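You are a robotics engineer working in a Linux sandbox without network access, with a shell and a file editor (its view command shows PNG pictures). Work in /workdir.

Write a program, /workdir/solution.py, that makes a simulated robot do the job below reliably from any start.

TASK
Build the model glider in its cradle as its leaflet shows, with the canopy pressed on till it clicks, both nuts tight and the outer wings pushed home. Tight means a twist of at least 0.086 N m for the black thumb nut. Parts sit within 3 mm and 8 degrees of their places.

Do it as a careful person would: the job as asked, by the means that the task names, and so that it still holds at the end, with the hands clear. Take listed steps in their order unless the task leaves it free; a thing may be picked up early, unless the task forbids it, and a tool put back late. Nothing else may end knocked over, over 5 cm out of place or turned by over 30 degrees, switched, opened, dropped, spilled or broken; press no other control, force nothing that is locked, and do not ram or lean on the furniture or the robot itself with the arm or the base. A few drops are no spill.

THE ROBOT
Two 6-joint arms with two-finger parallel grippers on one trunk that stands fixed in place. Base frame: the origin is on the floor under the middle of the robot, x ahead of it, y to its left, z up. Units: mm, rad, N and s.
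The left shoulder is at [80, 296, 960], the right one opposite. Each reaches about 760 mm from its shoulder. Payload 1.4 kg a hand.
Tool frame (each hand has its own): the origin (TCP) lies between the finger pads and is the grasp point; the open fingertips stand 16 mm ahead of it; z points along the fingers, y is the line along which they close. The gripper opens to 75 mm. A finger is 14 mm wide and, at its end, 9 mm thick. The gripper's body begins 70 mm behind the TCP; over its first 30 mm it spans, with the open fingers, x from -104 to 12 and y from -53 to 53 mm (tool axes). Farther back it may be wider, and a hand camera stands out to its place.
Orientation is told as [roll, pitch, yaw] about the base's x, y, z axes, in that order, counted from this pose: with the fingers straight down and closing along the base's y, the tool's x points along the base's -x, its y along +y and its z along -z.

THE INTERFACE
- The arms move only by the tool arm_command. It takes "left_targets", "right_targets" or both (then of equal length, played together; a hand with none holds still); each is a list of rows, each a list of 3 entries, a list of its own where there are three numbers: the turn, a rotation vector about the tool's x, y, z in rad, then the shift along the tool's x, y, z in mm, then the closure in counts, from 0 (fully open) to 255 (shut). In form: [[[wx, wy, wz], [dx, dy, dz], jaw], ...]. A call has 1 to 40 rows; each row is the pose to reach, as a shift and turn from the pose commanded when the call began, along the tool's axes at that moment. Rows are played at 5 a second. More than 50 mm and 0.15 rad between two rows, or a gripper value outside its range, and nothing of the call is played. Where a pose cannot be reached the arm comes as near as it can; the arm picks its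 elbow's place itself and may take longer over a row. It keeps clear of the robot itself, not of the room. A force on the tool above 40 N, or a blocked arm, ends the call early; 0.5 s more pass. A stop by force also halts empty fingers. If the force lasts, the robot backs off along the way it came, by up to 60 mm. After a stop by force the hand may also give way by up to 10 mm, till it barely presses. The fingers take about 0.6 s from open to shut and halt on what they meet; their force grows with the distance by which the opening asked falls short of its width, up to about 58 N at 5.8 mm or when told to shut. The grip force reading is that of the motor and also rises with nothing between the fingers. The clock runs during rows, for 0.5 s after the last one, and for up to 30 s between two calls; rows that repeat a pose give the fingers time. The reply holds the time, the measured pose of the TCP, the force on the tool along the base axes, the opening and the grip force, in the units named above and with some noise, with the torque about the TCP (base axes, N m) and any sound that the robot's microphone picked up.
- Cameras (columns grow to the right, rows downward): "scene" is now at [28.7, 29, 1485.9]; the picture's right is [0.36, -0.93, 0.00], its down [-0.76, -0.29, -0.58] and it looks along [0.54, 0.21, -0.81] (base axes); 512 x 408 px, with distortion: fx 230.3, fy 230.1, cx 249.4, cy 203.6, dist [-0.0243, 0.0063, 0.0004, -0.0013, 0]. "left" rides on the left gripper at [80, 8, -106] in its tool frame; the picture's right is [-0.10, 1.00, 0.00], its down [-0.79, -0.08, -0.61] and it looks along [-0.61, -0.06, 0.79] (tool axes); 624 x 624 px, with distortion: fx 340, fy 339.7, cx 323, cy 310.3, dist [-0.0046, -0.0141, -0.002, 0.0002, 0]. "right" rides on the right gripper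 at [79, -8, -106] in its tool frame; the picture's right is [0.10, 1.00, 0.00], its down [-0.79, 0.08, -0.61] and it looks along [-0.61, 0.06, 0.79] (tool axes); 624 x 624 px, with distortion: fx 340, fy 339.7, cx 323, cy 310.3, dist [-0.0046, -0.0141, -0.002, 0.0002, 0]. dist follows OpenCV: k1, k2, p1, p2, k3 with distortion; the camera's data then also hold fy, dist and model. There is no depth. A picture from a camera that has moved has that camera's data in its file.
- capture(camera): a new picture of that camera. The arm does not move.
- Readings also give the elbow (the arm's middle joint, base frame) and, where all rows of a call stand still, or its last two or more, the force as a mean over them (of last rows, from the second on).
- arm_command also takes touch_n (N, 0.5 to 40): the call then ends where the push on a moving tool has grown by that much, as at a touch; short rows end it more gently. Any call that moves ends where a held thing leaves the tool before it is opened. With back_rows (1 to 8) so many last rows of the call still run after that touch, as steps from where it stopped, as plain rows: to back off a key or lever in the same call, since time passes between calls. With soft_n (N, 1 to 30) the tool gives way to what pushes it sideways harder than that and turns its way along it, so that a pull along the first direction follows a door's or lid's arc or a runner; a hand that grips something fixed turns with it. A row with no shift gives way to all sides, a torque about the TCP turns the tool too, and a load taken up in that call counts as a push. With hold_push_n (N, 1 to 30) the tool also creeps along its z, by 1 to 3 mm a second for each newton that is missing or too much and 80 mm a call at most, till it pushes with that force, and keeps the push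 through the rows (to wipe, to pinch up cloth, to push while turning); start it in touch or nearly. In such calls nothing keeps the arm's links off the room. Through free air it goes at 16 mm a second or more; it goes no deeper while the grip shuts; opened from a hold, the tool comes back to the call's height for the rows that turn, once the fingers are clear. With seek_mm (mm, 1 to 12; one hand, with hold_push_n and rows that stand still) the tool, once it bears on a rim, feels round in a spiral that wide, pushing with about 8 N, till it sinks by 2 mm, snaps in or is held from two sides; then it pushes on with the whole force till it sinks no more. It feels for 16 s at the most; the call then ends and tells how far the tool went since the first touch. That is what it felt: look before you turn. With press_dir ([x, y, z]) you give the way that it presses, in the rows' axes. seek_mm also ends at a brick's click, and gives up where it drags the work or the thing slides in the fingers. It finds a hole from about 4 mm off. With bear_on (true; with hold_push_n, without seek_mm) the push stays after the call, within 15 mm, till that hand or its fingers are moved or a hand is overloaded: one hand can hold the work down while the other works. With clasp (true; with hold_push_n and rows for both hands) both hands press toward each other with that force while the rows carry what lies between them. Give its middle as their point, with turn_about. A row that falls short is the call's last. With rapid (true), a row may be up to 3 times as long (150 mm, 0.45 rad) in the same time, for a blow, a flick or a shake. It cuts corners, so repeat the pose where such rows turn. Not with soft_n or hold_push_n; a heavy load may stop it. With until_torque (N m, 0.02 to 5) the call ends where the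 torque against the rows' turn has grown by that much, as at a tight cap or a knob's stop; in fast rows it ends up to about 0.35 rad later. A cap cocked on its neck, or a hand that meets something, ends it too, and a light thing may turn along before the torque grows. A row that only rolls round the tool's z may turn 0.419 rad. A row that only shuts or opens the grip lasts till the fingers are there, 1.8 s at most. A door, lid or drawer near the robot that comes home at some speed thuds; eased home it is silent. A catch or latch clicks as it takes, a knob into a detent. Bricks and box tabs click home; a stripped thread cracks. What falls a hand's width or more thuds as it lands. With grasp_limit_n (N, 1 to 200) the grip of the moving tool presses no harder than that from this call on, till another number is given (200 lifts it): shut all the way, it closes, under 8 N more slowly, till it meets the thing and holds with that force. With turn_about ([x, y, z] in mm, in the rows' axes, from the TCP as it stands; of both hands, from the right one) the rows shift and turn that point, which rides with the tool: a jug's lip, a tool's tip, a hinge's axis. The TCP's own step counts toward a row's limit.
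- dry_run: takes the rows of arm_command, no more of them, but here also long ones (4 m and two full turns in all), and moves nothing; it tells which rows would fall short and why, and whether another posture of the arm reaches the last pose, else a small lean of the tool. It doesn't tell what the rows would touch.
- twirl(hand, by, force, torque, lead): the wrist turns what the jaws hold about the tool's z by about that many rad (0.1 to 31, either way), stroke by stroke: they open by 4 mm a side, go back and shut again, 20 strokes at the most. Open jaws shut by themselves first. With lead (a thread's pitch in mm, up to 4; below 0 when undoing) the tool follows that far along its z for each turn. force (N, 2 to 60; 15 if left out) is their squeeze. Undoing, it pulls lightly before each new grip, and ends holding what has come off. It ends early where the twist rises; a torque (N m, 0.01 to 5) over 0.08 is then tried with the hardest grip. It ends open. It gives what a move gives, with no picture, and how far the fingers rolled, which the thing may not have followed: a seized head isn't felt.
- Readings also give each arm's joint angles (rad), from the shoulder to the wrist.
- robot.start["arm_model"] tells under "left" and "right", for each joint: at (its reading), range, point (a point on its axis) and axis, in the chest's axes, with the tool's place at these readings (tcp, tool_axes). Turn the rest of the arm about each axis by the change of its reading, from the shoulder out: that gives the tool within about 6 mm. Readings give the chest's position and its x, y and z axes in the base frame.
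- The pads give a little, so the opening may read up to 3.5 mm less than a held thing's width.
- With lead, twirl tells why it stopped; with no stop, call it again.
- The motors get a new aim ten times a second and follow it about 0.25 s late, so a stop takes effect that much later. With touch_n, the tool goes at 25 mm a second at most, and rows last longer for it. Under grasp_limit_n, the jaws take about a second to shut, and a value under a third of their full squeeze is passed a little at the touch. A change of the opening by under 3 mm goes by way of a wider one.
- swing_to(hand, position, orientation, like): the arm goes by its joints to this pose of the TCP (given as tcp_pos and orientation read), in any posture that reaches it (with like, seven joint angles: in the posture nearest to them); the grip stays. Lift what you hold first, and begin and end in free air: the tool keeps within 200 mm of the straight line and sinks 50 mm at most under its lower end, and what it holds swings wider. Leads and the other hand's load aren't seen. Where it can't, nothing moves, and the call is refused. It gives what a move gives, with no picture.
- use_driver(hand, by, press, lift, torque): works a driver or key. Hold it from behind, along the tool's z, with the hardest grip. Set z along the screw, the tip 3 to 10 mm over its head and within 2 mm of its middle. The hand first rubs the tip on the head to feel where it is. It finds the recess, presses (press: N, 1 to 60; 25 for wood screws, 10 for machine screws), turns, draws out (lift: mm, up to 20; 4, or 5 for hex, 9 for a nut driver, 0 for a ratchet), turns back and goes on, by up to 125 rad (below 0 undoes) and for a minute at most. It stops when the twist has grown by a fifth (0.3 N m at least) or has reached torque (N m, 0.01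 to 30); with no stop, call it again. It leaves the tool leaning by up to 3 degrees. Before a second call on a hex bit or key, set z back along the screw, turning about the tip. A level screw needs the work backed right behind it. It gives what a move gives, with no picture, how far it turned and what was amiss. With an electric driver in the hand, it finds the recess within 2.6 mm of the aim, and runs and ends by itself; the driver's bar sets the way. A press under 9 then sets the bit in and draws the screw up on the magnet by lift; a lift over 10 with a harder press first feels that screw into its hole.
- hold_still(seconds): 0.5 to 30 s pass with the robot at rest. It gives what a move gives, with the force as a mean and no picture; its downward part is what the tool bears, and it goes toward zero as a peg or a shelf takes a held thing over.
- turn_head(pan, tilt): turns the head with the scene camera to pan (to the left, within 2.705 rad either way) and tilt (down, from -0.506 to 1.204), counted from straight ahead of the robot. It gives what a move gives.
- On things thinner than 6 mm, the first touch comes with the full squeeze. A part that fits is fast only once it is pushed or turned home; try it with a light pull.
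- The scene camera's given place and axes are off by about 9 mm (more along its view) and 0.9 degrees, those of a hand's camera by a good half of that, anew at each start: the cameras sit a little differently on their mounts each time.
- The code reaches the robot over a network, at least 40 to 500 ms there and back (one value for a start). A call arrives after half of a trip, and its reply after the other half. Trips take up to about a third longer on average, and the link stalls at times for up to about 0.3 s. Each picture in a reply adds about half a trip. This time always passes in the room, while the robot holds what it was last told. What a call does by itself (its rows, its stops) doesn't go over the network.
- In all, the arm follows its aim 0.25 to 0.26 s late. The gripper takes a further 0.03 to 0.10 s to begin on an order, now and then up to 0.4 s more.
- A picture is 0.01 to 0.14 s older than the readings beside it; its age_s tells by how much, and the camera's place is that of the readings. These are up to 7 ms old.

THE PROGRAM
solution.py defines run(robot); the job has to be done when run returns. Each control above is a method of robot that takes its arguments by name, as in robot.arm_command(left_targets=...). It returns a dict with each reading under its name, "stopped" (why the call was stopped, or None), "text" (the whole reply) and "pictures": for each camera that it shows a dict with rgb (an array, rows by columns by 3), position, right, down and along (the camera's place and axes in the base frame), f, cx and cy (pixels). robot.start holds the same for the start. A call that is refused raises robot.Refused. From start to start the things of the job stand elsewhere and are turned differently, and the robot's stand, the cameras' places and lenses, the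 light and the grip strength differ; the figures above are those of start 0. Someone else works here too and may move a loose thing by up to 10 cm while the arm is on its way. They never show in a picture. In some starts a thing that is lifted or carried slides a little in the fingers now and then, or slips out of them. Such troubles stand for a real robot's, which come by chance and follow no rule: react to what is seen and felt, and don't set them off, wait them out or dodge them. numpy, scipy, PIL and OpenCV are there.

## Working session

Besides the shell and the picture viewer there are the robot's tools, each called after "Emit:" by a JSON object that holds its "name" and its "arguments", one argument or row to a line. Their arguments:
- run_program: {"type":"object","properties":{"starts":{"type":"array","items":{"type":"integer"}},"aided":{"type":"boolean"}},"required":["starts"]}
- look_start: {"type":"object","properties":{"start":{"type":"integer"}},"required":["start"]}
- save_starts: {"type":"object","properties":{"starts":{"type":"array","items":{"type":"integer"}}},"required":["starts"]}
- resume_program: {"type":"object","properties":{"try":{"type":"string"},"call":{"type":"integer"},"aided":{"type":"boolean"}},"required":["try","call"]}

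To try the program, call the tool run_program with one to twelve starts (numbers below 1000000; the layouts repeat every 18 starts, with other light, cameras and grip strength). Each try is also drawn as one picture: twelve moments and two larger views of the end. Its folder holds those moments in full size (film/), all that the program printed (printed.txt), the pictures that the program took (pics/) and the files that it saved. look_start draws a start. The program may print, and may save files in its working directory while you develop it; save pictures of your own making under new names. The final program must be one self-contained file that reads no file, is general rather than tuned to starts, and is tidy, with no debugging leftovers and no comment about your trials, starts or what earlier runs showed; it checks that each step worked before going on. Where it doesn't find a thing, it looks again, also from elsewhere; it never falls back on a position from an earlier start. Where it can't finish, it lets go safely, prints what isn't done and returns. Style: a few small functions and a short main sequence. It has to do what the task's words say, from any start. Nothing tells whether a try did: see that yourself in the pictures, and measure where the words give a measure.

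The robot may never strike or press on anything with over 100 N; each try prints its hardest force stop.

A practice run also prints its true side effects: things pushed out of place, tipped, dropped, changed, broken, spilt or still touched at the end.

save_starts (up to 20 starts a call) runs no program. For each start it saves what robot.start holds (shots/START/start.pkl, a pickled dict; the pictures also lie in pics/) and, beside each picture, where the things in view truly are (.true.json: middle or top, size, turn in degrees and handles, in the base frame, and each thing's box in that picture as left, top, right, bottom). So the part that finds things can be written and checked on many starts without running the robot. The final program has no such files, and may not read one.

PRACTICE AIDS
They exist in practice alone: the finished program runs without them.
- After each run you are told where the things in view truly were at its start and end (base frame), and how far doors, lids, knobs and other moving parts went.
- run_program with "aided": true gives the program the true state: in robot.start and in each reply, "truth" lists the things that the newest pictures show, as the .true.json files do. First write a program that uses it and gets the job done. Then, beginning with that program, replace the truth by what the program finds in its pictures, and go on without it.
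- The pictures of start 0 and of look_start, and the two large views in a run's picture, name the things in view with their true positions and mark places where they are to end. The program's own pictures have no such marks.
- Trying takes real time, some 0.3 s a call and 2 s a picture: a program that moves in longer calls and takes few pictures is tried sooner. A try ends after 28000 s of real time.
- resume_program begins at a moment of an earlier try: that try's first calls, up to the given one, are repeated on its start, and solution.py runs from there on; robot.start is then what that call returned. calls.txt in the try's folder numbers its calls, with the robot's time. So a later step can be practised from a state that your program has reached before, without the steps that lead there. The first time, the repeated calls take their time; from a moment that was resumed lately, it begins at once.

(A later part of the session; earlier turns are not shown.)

```bash
cd /workdir; cat src/00_head.py src/40_arm.py
```

```text
"""Builds the model glider in its cradle, in the order of its leaflet. Units: mm, rad, N."""
import re
from collections import namedtuple
from contextlib import suppress
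from copy import copy
from itertools import pairwise, product

import cv2
import numpy as np
from numpy.lib.stride_tricks import sliding_window_view
from numpy.linalg import norm
from scipy.ndimage import maximum_filter1d
from scipy.optimize import least_squares
from scipy.spatial import ConvexHull
from scipy.spatial.transform import Rotation

TABLE = 740.0
WORKSPACE = (160, 740), (-520, 620)
# ---------------------------------------------------------------- arms

DOWN = np.diag([-1.0, 1, -1])
LINKS, ELBOW_BEND, WRIST_TO_TCP = np.array([264, np.hypot(245, 60), 74]), np.arctan2(60, 245), np.array([44, 0, 166.35])
LOWEST, HIGHEST = np.array([-2.5, -1.5, 0.4, -1.536, -1.536, -2.059]), np.array([2.5, 2.059, 3.05, 1.536, 1.536, 2.059])
# What the readings miss: the shoulder's shift, the joints' offsets, their flex and play under load, and the tool's seat.
ERROR_SPREAD = np.r_[20, 20, 5, 0.05, 0.012, 0.012, 0.03, 0.03, 0.03, 0.002, 0.002, 0.005, 0.005, [0.002] * 4, spread(0.7, 0.4)]
FRICTION = np.array([3, 8, 6, 6, 4, 3]) / 1000  # by this much each moving joint trails its command
STIFFNESS = np.array([80, 80, 80, 10, 10, 10]) * 1000  # N mm per rad
USUAL_ERRORS = np.r_[np.zeros(9), 0.001, 0.001, 0.005, 0.002, [0.002] * 4, np.zeros(6)]


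class Trouble(Exception):
    """A step has not gone as it should."""


def link_ends(joints):
    """Radius and height of the elbow, of the forearm's end and of the wrist, from the shoulder."""
    slopes = np.cumsum(joints[1:4]) - (0, ELBOW_BEND, 0)
    return 20 + np.cumsum(LINKS * np.sin(slopes)), np.cumsum(LINKS * np.cos(slopes))


def forward(joints):
    radius, height = link_ends(joints)
    turn = rz(joints[0]) @ ry(joints[1:4].sum() - np.pi) @ rx(joints[4]) @ rz(joints[5]) @ DOWN
    return pose(rz(joints[0]) @ (radius[2], 0, height[2]) + turn @ WRIST_TO_TCP, turn)


def inverse(tool):
    """The joints for a pose of the tool, or for an array of poses. Out of reach, the elbow comes out beyond its limit."""
    turn = tool[..., :3, :3] @ DOWN
    x, y, z = np.moveaxis(tool[..., :3, 3] - tool[..., :3, :3] @ WRIST_TO_TCP, -1, 0)
    azimuth = np.arctan2(y, x)
    cos, sin = np.cos(azimuth)[..., None], np.sin(azimuth)[..., None]
    outward, sideways = cos * turn[..., 0, :] + sin * turn[..., 1, :], cos * turn[..., 1, :] - sin * turn[..., 0, :]
    slope = np.pi + np.arctan2(outward[..., 2], turn[..., 2, 2])
    radius, height = np.hypot(x, y) - 20 - LINKS[2] * np.sin(slope), z - LINKS[2] * np.cos(slope)
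    stretch = (radius ** 2 + height ** 2 - LINKS[0] ** 2 - LINKS[1] ** 2) / (2 * LINKS[0] * LINKS[1])
    bend = np.arccos(stretch.clip(-1, 1))
    shoulder = np.arctan2(radius, height) - np.arctan2(LINKS[1] * np.sin(bend), LINKS[0] + LINKS[1] * np.cos(bend))
    elbow, lean, roll = bend + ELBOW_BEND, -np.arcsin(sideways[..., 2].clip(-1, 1)), np.arctan2(sideways[..., 0], sideways[..., 1])
    return np.stack([azimuth, shoulder, elbow, slope - shoulder - elbow, lean, roll], -1)


def leeway(joints):
    return np.minimum(joints - LOWEST, HIGHEST - joints).min(-1)


def deflection(joints, errors):
    """How far the links stand from the joints' readings."""
    (elbow, forearm, wrist), slope = link_ends(joints)[0], joints[1:4].sum()
    hand = wrist + 66 * np.sin(slope) * np.cos(joints[4])
    load = 0.01 * np.array([1.2 * elbow + forearm + 1.2 * hand, forearm + 1.2 * hand - 2.2 * elbow,
                            1.2 * (hand - forearm), 55 * np.sin(joints[4]) * np.cos(slope)])
    return errors[3:9] + np.r_[0, errors[9:13] * load + errors[13:17] * np.tanh(load / 0.05), 0]


def separation(one, other, lever=100):
    """The distance between two poses in mm, a turn counted at the end of a lever."""
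    return norm(to_step(inv(one) @ other) * (1, 1, 1, lever, lever, lever))


def steps_between(start, end, stride):
    """Evenly spaced joints from start to end, near enough to each other for rows."""
    steps = (to_step(inv(forward(a)) @ forward(b)) for a, b in pairwise(np.linspace(start, end, 5)))
    sweep = 4 * max(max(norm(step[:3]), 333 * norm(step[3:])) for step in steps)
    return list(np.linspace(start, end, int(sweep / stride) + 2)[1:])


class Arm(Thing):
    """An arm with its hand and camera. Its pose is that of the fingers, corrected for what the readings miss."""

    def __init__(self, robot, name, side):
        super().__init__(name, hand_shape())
        self.robot, self.side, self.shoulder = robot, side, pose((60, 300 * side, 960))
        self.errors, self.sightings, self.jaw, self.load, self.clicked = USUAL_ERRORS.copy(), [], 0, None, False
        self.fingers = {side: Thing('finger', finger_shape(side), parent=self) for side in (1, -1)}
        self.take(robot.start)
        self.aim, self.picture = self.joints, None
        self.mount = self.rated_mount = inv(self.shoulder @ forward(self.joints)) @ camera_pose(robot.start['pictures'][name])

    def tool(self, joints, errors=None):
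        errors = self.errors if errors is None else errors
        return pose(errors[:3]) @ self.shoulder @ forward(joints + deflection(joints, errors)) @ from_step(errors[17:])

    def solve_roughly(self, tools):
        return inverse(inv(pose(self.errors[:3]) @ self.shoulder) @ tools @ from_step(-self.errors[17:])) - self.errors[3:9]

    def solve(self, tool):
        """The joints' readings at which the fingers truly have this pose."""
        rough = self.solve_roughly(tool)
        return rough + self.errors[3:9] - deflection(rough, self.errors)

    def take(self, reply):
        turn = Rotation.from_euler('xyz', reply[self.name + '_orientation']).as_matrix() @ DOWN
        self.read(pose(reply[self.name + '_tcp_pos'], turn))
        self.width = reply[self.name + '_width']
        self.clicked |= bool(re.search('heard:.*(snap|click)', reply['text']))
        self.force, self.torque = np.array(reply[self.name + '_wrist_force']), np.array(reply[self.name + '_ft_torque'])  #dev
        for side, finger in self.fingers.items():
            finger.place = pose((0, side * self.width / 2, 0))
        return reply

    def order(self, control, **arguments):
        try:
            return self.take(control(**arguments))
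        except self.robot.Refused as refusal:
            raise Trouble(f'the {self.name} arm refused a move: {refusal}') from refusal

    def read(self, reading):
        self.joints = inverse(inv(self.shoulder) @ reading)
        self.place = self.tool(self.joints)

    def look(self):
        shot = self.robot.capture(camera=self.name)['pictures'][self.name]
        self.read(camera_pose(shot) @ inv(self.rated_mount))
        picture = Picture(shot, self.pose @ self.mount)
        picture.shot, picture.joints = shot, self.joints
        picture.cover([self, *self.fingers.values()])
        self.picture = picture
        return picture

    def find_fingers(self, shots):
        """Finds how the camera sits on the hand, from pictures of the open fingers."""
        pictures = [Picture(shot, self.mount) for shot in shots]
        one = Thing('finger', self.fingers[1].shape, self.fingers[1].place)
        other = Thing('finger', self.fingers[-1].shape, inv(one.place) @ self.fingers[-1].place, one)
        for shift in (5, 1):
            fit(pictures, one, spread(shift, 0.4), [one, other], self.mount)
        self.mount = self.fingers[1].place @ inv(one.pose) @ self.mount

    def calibrate(self, landmark):
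        """Finds the errors that best explain where the camera has seen a fixed landmark."""
        def misses(scaled):
            errors = USUAL_ERRORS + scaled * ERROR_SPREAD
            seen = [to_step(inv(landmark) @ self.tool(joints, errors) @ self.mount @ sighting) for joints, sighting in self.sightings]
            return np.r_[(np.array(seen) / spread(0.5, 0.15)).ravel(), scaled]
        scaled = least_squares(misses, (self.errors - USUAL_ERRORS) / ERROR_SPREAD, max_nfev=8).x
        self.errors = USUAL_ERRORS + scaled * ERROR_SPREAD
        self.place = self.tool(self.joints)

    def play(self, path, stride=40, **options):
        """Commands the joints through the path, and keeps track of where the command ends. False if a twist ended it."""
        if leeway(np.array(path)).min() < min(leeway(self.aim), 0):
            raise Trouble(f'the {self.name} arm cannot reach that far')
        path = [joints for start, end in pairwise([self.aim, *path]) for joints in steps_between(start, end, stride)]
        for first in range(0, len(path), 40):
            part, origin = path[first:first + 40], inv(forward(self.aim))
            rows = [[step[3:].tolist(), step[:3].tolist(), self.jaw] for step in (to_step(origin @ forward(joints)) for joints in part)]
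            reply = self.order(self.robot.arm_command, **{self.name + '_targets': rows}, rapid=stride > 45, **options)
            short = re.search(r'as far as the arm can: row (\d+)', reply['text'])
            self.aim = part[int(short[1]) - 1] if short else self.joints if reply['stopped'] else part[-1]
            if 'torque grew' in (reply['stopped'] or ''):
                return False
            if 'left the tool' in (reply['stopped'] or ''):
                self.lose_load()
            if short or reply['stopped']:
                raise Trouble(f'the {self.name} arm was stopped: {reply["stopped"] or "out of reach"}')
        return True

    def lose_load(self):
        if self.load:
            self.load.forget()
        self.load = None

    def follow(self, corners):
        """Moves through these joints' readings, in free air."""
        lag = FRICTION * np.tanh(np.diff([self.joints, *corners], axis=0) / 0.015)
        self.play(np.clip(np.array(corners) + lag, LOWEST + 0.005, HIGHEST - 0.005))

    def line_to(self, goal, stride=15):
        """Moves the fingers straight to the goal."""
        step, lag = to_step(inv(self.pose) @ goal), self.aim - self.joints
        shares = np.linspace(0, 1, int(separation(self.pose, goal, 330) / stride) + 2)[1:]
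        path = np.array([self.solve(self.pose @ from_step(share * step)) for share in shares])
        kept = np.exp(-abs(path - self.joints) / 0.015)
        self.play(path + kept * lag + (1 - kept) * FRICTION * np.sign(path - self.joints))

    def poise(self, goal, way, within, tries=5):
        """Comes up to the goal along the way. Each move ends a little off by chance, so it is made anew till the readings agree."""
        end = self.solve(goal)
        back = self.solve(pose(-7 * way) @ goal) - end
        aim = end - FRICTION * np.tanh(back / 0.005)
        for _ in range(tries):
            self.play([aim + back, aim + back / 2, aim], 15)
            miss = (self.pose - goal)[:3, 3]
            note('poise', self, goal)  #dev
            if miss @ way < -7:
                raise Trouble(f'something is in the way of the {self.name} hand')
            if norm(np.cross(miss, way)) < within and abs(miss @ way) < 2 * within:
                break
            aim += np.clip(0.7 * (end - self.joints), -0.02, 0.02)

    def stir(self, centre, axes, force=(0, 0, 0)):
        """Goes twice round an ellipse with these half-axes and back to its centre, bearing with the force on what is there."""
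        count = np.arange(1, 22)
        shifts = np.minimum(1, np.minimum(count, 21 - count) / 3)[:, None] * np.c_[np.cos(0.6 * count), np.sin(0.6 * count)] @ axes
        levers = np.array([(forward(self.joints + 1e-4 * step) - forward(self.joints))[:3, 3] for step in np.eye(6)]) / 1e-4
        path = [self.solve(pose(shift) @ centre) + levers @ force / STIFFNESS for shift in shifts]
        path = [joints for joints in path[:-1] if leeway(joints) > 0.01] + path[-1:]
        self.play(path + FRICTION * np.tanh(np.diff([self.joints, *path], axis=0) / 0.001))

    def open_to(self, width):
        self.jaw = int(np.clip(round(255 * (1 - width / 75)), 0, 255))
        self.play([self.aim])

    def renew_aim(self):
        """Sets the command outright, which rows only ever change by steps."""
        self.aim = self.joints + np.clip(self.aim - self.joints, -0.015, 0.015)
        tool = self.shoulder @ forward(self.aim)
        turn = Rotation.from_matrix(tool[:3, :3] @ DOWN).as_euler('xyz')
        self.order(self.robot.swing_to, hand=self.name, position=tool[:3, 3].tolist(), orientation=turn.tolist())
```

```bash
cd /workdir; cat src/45_parts.py src/50_bench.py
```

```text
# ---------------------------------------------------------------- the parts, how to hold them and where they go

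Grip = namedtuple('Grip', 'tool width cost')
ACROSS, ALONG, AROUND = np.radians([0, 180]), np.radians([90, 270]), np.radians(np.arange(0, 360, 15))
LIFT = np.outer((0, 15, 50), UP)
DIHEDRAL, THREAD, PIN, TAIL_HOLE = 0.12, 5.5, 6.3, pose((-7.2, 0, 0))


def fingertips_at(x, y, floor, yaw, tilt):
    """The tool's pose with the pads about x and y and the fingertips down to the floor. The tilt is about the line of closing."""
    height = floor + 5 * np.cos(tilt) + 6 * abs(np.sin(tilt))
    return pose((x, y, height), rz(yaw) @ ry(-tilt) @ DOWN) @ pose((0, 0, -11))


def grips(shape, spots, yaws):
    """Ways to hold a shape, at spots of (x, y, floor, cost)."""
    found, surface = [], np.vstack([shape.points, shape.skin])
    for (*spot, cost), yaw, tilt in product(spots, yaws, np.radians(range(-45, 66, 5))):
        tool = fingertips_at(*spot, yaw, tilt)
        side, across, depth = apply(inv(tool), surface).T
        between = (side < 6) & (side > 0.87 * depth - 20.5) & (abs(depth) < 16)
        held, on_pads = across[between], across[between & (side > -6)]
        if np.ptp(held) < np.ptp(on_pads) + 4:
            found.append(Grip(tool @ pose((0, (held.min() + held.max()) / 2, 0)), np.ptp(held), cost + tilt ** 2))
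    return found


def swivel(x, y, angle):
    """A shift of the tailplane, and a turn about the hole for its stud."""
    return TAIL_HOLE @ pose((x, y, 0), rz(angle)) @ inv(TAIL_HOLE)


class Socket(namedtuple('Socket', 'body seat depth way push')):
    """Where a part goes: its pose on the body, how deep it goes in along which of its own axes, and how far the hand pushes on."""

    @property
    def pose(self):
        return self.body.pose @ self.seat

    @property
    def inward(self):
        return self.pose[:3, :3] @ self.way

    def tool(self, arm, before, aside=0):
        """The tool's pose that holds the load so far before the seat. At the end of the arm's reach the load leans a little."""
        place = self.pose[:3, 3] - before * self.inward + aside
        tools = np.array([pose(place, ry(-lean) @ self.pose[:3, :3]) for lean in np.radians(range(8))]) @ inv(arm.load.place)
        return tools[np.minimum(leeway(arm.solve_roughly(pose((4, 0, 0)) @ tools)), 0.04).argmax()]


class Part(Thing):
    """A part of the glider. Its seat is its place on the body that takes it; it goes in by its depth, along its way.
    It goes in just as well with any of its turns about the vertical, and at a pinch askew, to be twisted home later.
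    It rests on its holder, if it has one, at that height."""

    def __init__(self, name, shape, body, seat, depth, spots, yaws=ACROSS,
                 turns=(0,), askew=(), holder=None, height=0, way=(0, 0, -1), push=6, dullness=1, hole=None):
        super().__init__(name, shape)
        self.grips = grips(shape, spots, yaws)
        self.turns = np.array([pose(turn=rz(turn)) for turn in turns])
        self.seatings = np.array([*self.turns, *(raised(swivel(0, 0, angle), PIN) for angle in askew)])
        self.body, self.seat, self.depth, self.way, self.hole = body, seat, depth, np.array(way, float), hole
        self.holder, self.upright = holder and Thing(name + "'s holder", holder), pose((0, 0, TABLE + height))
        self.rest, self.origin, self.push, self.dullness = self.upright, None, push, dullness

    @property
    def lying(self):
        """Its pose, with the height and slant that its way of resting gives it."""
        shift = self.pose @ inv(self.rest)
        level = pose(turn=rz(heading(shift))) @ self.rest
        return pose((self.middle - apply(level, self.shape.middle)) * (1, 1, 0)) @ level

    @property
    def on_holder(self):
        return self.holder is not None and self.rest is self.upright

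    def forget(self):
        self.parent = self.place = None

    @property
    def goal(self):
        return (self.body.goal if self.body.parent is None and isinstance(self.body, Part) else self.body.pose) @ self.seat

    @property
    def entry(self):
        """Shifts from the goal that the hand passes through."""
        mouth = self.goal[:3, :3] @ self.way * -(self.depth + 12)
        return [*LIFT[:2], mouth, mouth + (0, 0, 25)]


def glider_parts(cradle):
    """The parts in the order of the leaflet."""
    def by_chord(rear, spans, shallow):
        spots = [(rear, y, floor, abs(y) / 40 + cost) for y, (floor, cost) in product(spans, ((-3, 0), (0.9, shallow)))]
        return dict(spots=spots, yaws=ALONG, height=18, push=4.5)

    def nut(name, x, z):
        return Part(name, nut_shape(), fuselage, pose((x, 0, z + THREAD)), 3.5, [(0, 0, 2.5, 0)], AROUND, turns=AROUND, push=3.5, hole=pose())

    def wing(colour, side):
        rails = [box(-30, 30, side * y0, side * y1, -18, top) for y0, y1, top in ((13, 133, -12), (19, 27, 0), (119, 127, 0))]
        spots = [(28, side * y, floor, cost) for y, floor, cost in ((10, -3, 0), (38, -3, 0.5), (60, -3, 1), (38, 0.5, 1.5))]
        return Part(colour + ' wing', wing_shape(colour, side), centre, pose((0, side * 45.6, -0.3), rx(side * DIHEDRAL)), 25, spots, ALONG,
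                    holder=Shape([('', rail) for rail in rails]), height=18, way=(0, -side, 0), push=9)

    fuselage = Part('fuselage', fuselage_shape(), cradle, pose((4.6, 0, 29.8)), 9.5, [(20, 0, 13, 0), (-5, 0, 13, 0.5), (-25, 0, 13, 1)],
                    holder=trestle_shape(), height=16)
    centre = Part('wing centre', centre_shape(), fuselage, pose((29.5, 0, 45.7)), 17.5,
                  holder=rack_shape(-41, 130, 50, 30), **by_chord(28, (20, -20, 40, -40), 2))
    parts = [fuselage,
             Part('battery', battery_shape(), fuselage, pose((-34.65, 0, 15.7)), 14, [(0, 0, 16.5, 0)], turns=ACROSS),
             Part('weight', weight_shape(), fuselage, pose((-68.6, 0, 16.2)), 13.5, [(0, 0, 16.5, 0)], AROUND, turns=AROUND),
             Part('canopy', canopy_shape(), fuselage, pose((-50, 0, 29.8)), 11, [(8, 0, 2.5, 0)], push=10),
             Part('tailplane', tailplane_shape(), fuselage, pose((182.25, 0, 31.5)), 13.5, holder=rack_shape(-128, 43, 50, 30),
                  hole=TAIL_HOLE, askew=np.outer((0.35, 0.6, 0.85, 1.1), (1, -1)).flat, **by_chord(21, (0, 7, -7), 0.6)),
             centre, nut('wing nut', 19.3, 55.7), nut('tail nut', 175.05, 37.3),
             Part('fin', fin_shape(), fuselage, pose((216.9, 0, 31.5)), 11, [(8, 0, 22, 0), (13, 0, 35, 0.2), (3, 0, 22, 0.5), (7, 0, 35, 0.6), (11, 0, 42, 0.9)], holder=stand_shape(), height=20),
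             Part('pod', pod_shape(), fuselage, pose((74.1, 0, 33.7)), 12, [(-1, 0, 42, 0)], dullness=1.25),
             wing('green', 1), wing('red', -1)]
    return {part.name: part for part in parts}


def fixtures(cradle):
    """What the hands keep clear of besides the parts: the leaflet, the other kits on the table, and the robot's trunk."""
    blocks = {'leaflet': apply(pose((227, 0, 0), ry(0.64)), box(0, 60, -135, 255, 0, 340)), 'building board': box(-125, 90, 415, 800, 0, 20),
              'other kits': box(-130, 300, 465, 800, 0, 55)}
    found = [Thing(name, Shape([('white', block)]), cradle.pose) for name, block in blocks.items()]
    return [*found, Thing('trunk', Shape([('black', box(-200, 115, -380, 380, 600, 1060))]), pose())]
# ---------------------------------------------------------------- the bench: what is where, and ways between

SURE, LIKELY = 0.95, 0.72  # what a find must be worth to end a search, and to count at all
SIGHT = np.array([-0.22, 0, 0.975])


def gaps(bodies, obstacles, most):
    """How near shapes at poses come to the table and to each obstacle."""
    found = np.full(1 + len(obstacles), float(most))
    for shape, where in bodies:
        found[0] = min(found[0], apply(where, shape.corners)[:, 2].min() - TABLE)
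        for k, thing in enumerate(obstacles, 1):
            between = inv(thing.pose) @ where
            if thing.shape.gap(apply(between, shape.middle)[None], shape.radius + most) < shape.radius + most:
                found[k] = min(found[k], thing.shape.gap(apply(between, shape.probes), most), shape.gap(apply(inv(between), thing.shape.probes), most))
    return found


def hand_at(arm, tool, width):
    return [(arm.shape, tool)] + [(finger.shape, tool @ pose((0, side * width / 2, 0))) for side, finger in arm.fingers.items()]


def is_hidden(point, camera, obstacles):
    return any(thing.shape.hides(apply(inv(thing.pose), [point]), apply(inv(thing.pose), camera[:3, 3]), 2)[0] for thing in obstacles)


class Bench:
    """The robot's arms and all that is known to be on the table."""

    def __init__(self, robot):
        self.robot = robot
        self.arms = [Arm(robot, 'left', 1), Arm(robot, 'right', -1)]
        self.cradle = Thing('cradle', cradle_shape())
        self.parts, self.fixtures, self.stand_place = glider_parts(self.cradle), [], None

    @property
    def things(self):
        holders = [part.holder for part in self.parts.values() if part.holder]
        return [thing for thing in (self.cradle, *self.parts.values(), *holders) if thing.place is not None]

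    def obstacles(self, *ignored):
        return [thing for thing in self.things if not any(thing.rides_on(other) for other in ignored)] + self.fixtures

    def clearance(self, arm, joints):
        tool = arm.tool(joints)
        load = [(arm.load.shape, tool @ arm.load.place)] if arm.load else []
        return gaps(hand_at(arm, tool, arm.width) + load, self.obstacles(arm), 25).min()

    def travel(self, arm, end):
        """Takes the arm to these joints by the lowest clear way, with the other arm out of it."""
        for other in self.arms:
            if other is not arm and abs(other.joints - self.parking(other)).max() > 0.1 and not other.load:
                self.travel_alone(other, self.parking(other))
        self.travel_alone(arm, end)

    def travel_alone(self, arm, end):
        if leeway(end) < 0:
            raise Trouble(f'the {arm.name} arm cannot reach that far')
        wanted, ways = min(self.clearance(arm, arm.joints), self.clearance(arm, end)) - 2, []
        for lift in [*np.outer((0, 0.08, 0.16, 0.28, 0.45), (0, 1, 0, 0, 0, 0)), *np.outer((0.15, 0.3, 0.5), (0, 1, -0.9, 0, 0, 0))]:
            corners = [arm.joints - lift, end - lift, end] if lift.any() else [end]
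            path = [joints for start, stop in pairwise([arm.joints, *corners]) for joints in steps_between(start, stop, 25)]
            ways.append((min(self.clearance(arm, joints) for joints in path), corners))
            if ways[-1][0] >= wanted:
                break
        clear, corners = max(ways, key=lambda way: way[0])
        if clear < min(wanted, 4):
            raise Trouble(f'no clear way for the {arm.name} arm')
        arm.follow(corners)

    @staticmethod
    def parking(arm):
        return np.array([arm.side * 0.9, 0.0, 1.6, 1.3, 0, 0])

    def views(self, arm, point, distance):
        """Joints at which the camera has the point in the open part of its picture, the plainest views first."""
        azimuth, found = np.arctan2(*(point - arm.shoulder[:3, 3])[1::-1]), []
        for turn, lean, tilt in product(np.radians([0, 40, -40, 80, -80]), np.radians([0, 20, -20, 40, -40]), np.radians(np.arange(-15, 61, 15))):
            tool = pose(point, rz(azimuth + turn) @ rx(lean) @ ry(-tilt) @ DOWN) @ pose(-arm.mount[:3, 3] - distance * SIGHT)
            joints = arm.solve(tool)
            if leeway(joints) > 0.15 and tool[2, 3] > TABLE + 130 and self.clearance(arm, joints) >= 25:
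                found.append((tilt ** 2 + lean ** 2 + 0.2 * turn ** 2, joints))
        return [joints for _, joints in sorted(found, key=lambda view: view[0])]

    def look_around(self, arm, point, blockers, count):
        """Takes a picture from where the arm is, and then, one by one, so many from other places. Yields whether the arm has moved."""
        arm.look()
        yield False
        views = [view for view in self.views(arm, point, 250) if not is_hidden(point, arm.tool(view) @ arm.mount, blockers)]
        for view in views[::max(1, min(4, len(views) // count))][:count]:
            self.travel(arm, view)
            arm.look()
            yield True

    def search(self, picture, thing, rest, sigma, rider=None):
        """Looks for the thing, with what may come with it, all over a picture. Returns what the best find is worth, and its pose."""
        def find(guess):
            trial = Thing(thing.name, thing.shape, guess)
            riders = [Thing('rider', *rider, trial)] if rider else []
            for scale in (1, 0.5):
                support = fit([picture], trial, sigma * scale, [trial, *riders, *others], pose(trial.middle, rz(heading(guess @ inv(rest)))))
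            shown = picture.shows(apply(trial.pose, thing.shape.skin), others).mean()
            apart = all(other.shape.gap(apply(inv(other.pose), trial.middle[None]), 3) > 2 for other in others + self.fixtures if 'holder' not in other.name)
            return apart * (support + colour_scores(picture, thing.shape, trial.pose[None])[0] / 2) * min(1, 0.35 + shown) * (shown > 0.45), trial.pose

        others = [other for other in self.things if not other.rides_on(thing) and other is not getattr(thing, 'holder', None)]
        worth, where = max([(0, None), *map(find, guesses(picture, thing.shape, rest, others))], key=lambda found: found[0])
        if worth < 0.6:
            return worth, where
        middle = pose(apply(where, thing.shape.middle))
        return max((worth, where), find(middle @ pose(turn=rz(np.pi)) @ inv(middle) @ where), key=lambda found: found[0])

    def find_cradle(self):
        shot = self.robot.start['pictures']['scene']
        for pan in (0, 0.4, -0.4, None):
            worth, where = self.search(Picture(shot, camera_pose(shot)), self.cradle, pose((0, 0, TABLE)), spread((6, 6, 1), (0.5, 0.5, 3)))
            if worth > 0.9:
                self.cradle.place = self.cradle.anchor = pose((*where[:2, 3], TABLE), rz(heading(where)))
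                self.fixtures = fixtures(self.cradle)
                return
            if pan is None:
                raise Trouble('the cradle was not found')
            for arm in self.arms:
                self.travel_alone(arm, self.parking(arm))
            self.robot.turn_head(pan=pan, tilt=1.0)
            shot = self.robot.capture(camera='scene')['pictures']['scene']

    def sight_cradle(self, picture, unsure):
        """Where a picture shows the cradle, and how sure that is."""
        home, finds = self.cradle.anchor, [(0, None)]
        for guess in [home, *(guesses(picture, self.cradle.shape, pose((0, 0, TABLE)), [], 3) if unsure > 0.2 else [])]:
            trial = Thing('cradle', self.cradle.shape, guess)
            for sigma in (spread(3 + 9 * unsure, 0.5 + 2 * unsure), spread(2 + 4 * unsure, 0.7 + unsure), spread(2, 0.7)):
                support = fit([picture], trial, sigma, [trial])
            if separation(trial.pose, home, 250) < 25 + 70 * unsure:
                finds.append((support, trial.pose))
        return max(finds, key=lambda find: find[0])

    def calibrate(self, arm):
        """Looks at the cradle from very different postures, to learn how far the arm's readings are off."""
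        shots = [self.robot.start['pictures'][arm.name]]
        arm.find_fingers(shots)
        views = self.views(arm, apply(self.cradle.pose, (60, 0, 10)), 310)
        visited = [views[0]]
        while len(arm.sightings) < 6:
            if len(visited) > 14:
                raise Trouble(f'the {arm.name} camera does not make out the cradle')
            self.travel(arm, visited[-1])
            picture = arm.look()
            shots.append(picture.shot)
            support, where = self.sight_cradle(picture, 0.5 ** len(arm.sightings))
            if support: show(self, Thing('cradle', self.cradle.shape, where), [picture], self.cradle.anchor, support)  #dev
            if support > 0.62:
                arm.sightings.append((picture.joints, inv(picture.camera) @ where))
                arm.calibrate(self.cradle.anchor)
            visited.append(max(views, key=lambda view: min(norm((view - old) * (1, 1, 1, 1, 1.5, 0.6)) for old in visited)))
        arm.find_fingers(shots)
        arm.calibrate(self.cradle.anchor)

    def spot(self, picture, part, least):
        """Looks for a loose part all over a picture, and notes where it is, if the find is worth more than the least. Returns that worth, or else 0."""
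        finds = []
        for in_holder in [pose(), pose(-np.array(SPARE_SLOT))] if part.name == 'fin' else [pose()]:
            rider = part.holder and (part.holder.shape, in_holder)
            finds.append((*self.search(picture, part, part.upright, spread((4, 4, 1), (0.3, 0.3, 5)), rider), in_holder))
        worth, where, in_holder = max(finds, key=lambda find: find[0])
        if worth > 0.6: show(self, Thing(part.name, part.shape, where), [picture], where, worth)  #dev
        worth = worth and worth * part.dullness * np.interp(norm(where[:3, 3] - picture.eye), (400, 550), (1, 0.7))
        if worth <= least:
            return 0
        part.rest, part.place = part.upright, where
        if part.holder and (part.origin is None or part.name == 'fin'):
            part.holder.place = where @ in_holder
        return worth

    def survey(self, parts):
        """Looks over the table, from one place after another, until the parts are found for sure or all has been seen twice."""
        best = dict.fromkeys(parts, LIKELY)
        for part in parts:
            part.forget()
        spots = [(80, -170), (80, 140), (60, 330), (60, -300), (190, 280), (0, 0), (190, -200), (-50, 230), (-50, -180)]
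        for choice, point in product((0, 4), apply(self.cradle.pose, [(x, y, 0) for x, y in spots])):
            arm, wanted = self.arms[int(point[1] < 0)], [part for part in parts if best[part] < SURE]
            if any(best[part] < 0.85 or norm(part.middle - point) < 180 for part in wanted):
                for view in self.views(arm, point, 330)[choice:choice + 1]:
                    self.travel(arm, view)
                    picture = arm.look()
                    for part in wanted:
                        best[part] = self.spot(picture, part, best[part]) or best[part]
        say('SURVEY', ' '.join('%s %.2f' % (part.name[:6], best[part]) for part in parts if best[part] < 1.1), loud=True)  #dev
        if any(part.place is None for part in parts):
            raise Trouble(' and '.join(f'the {part.name}' for part in parts if part.place is None) + ' could not be found')
```

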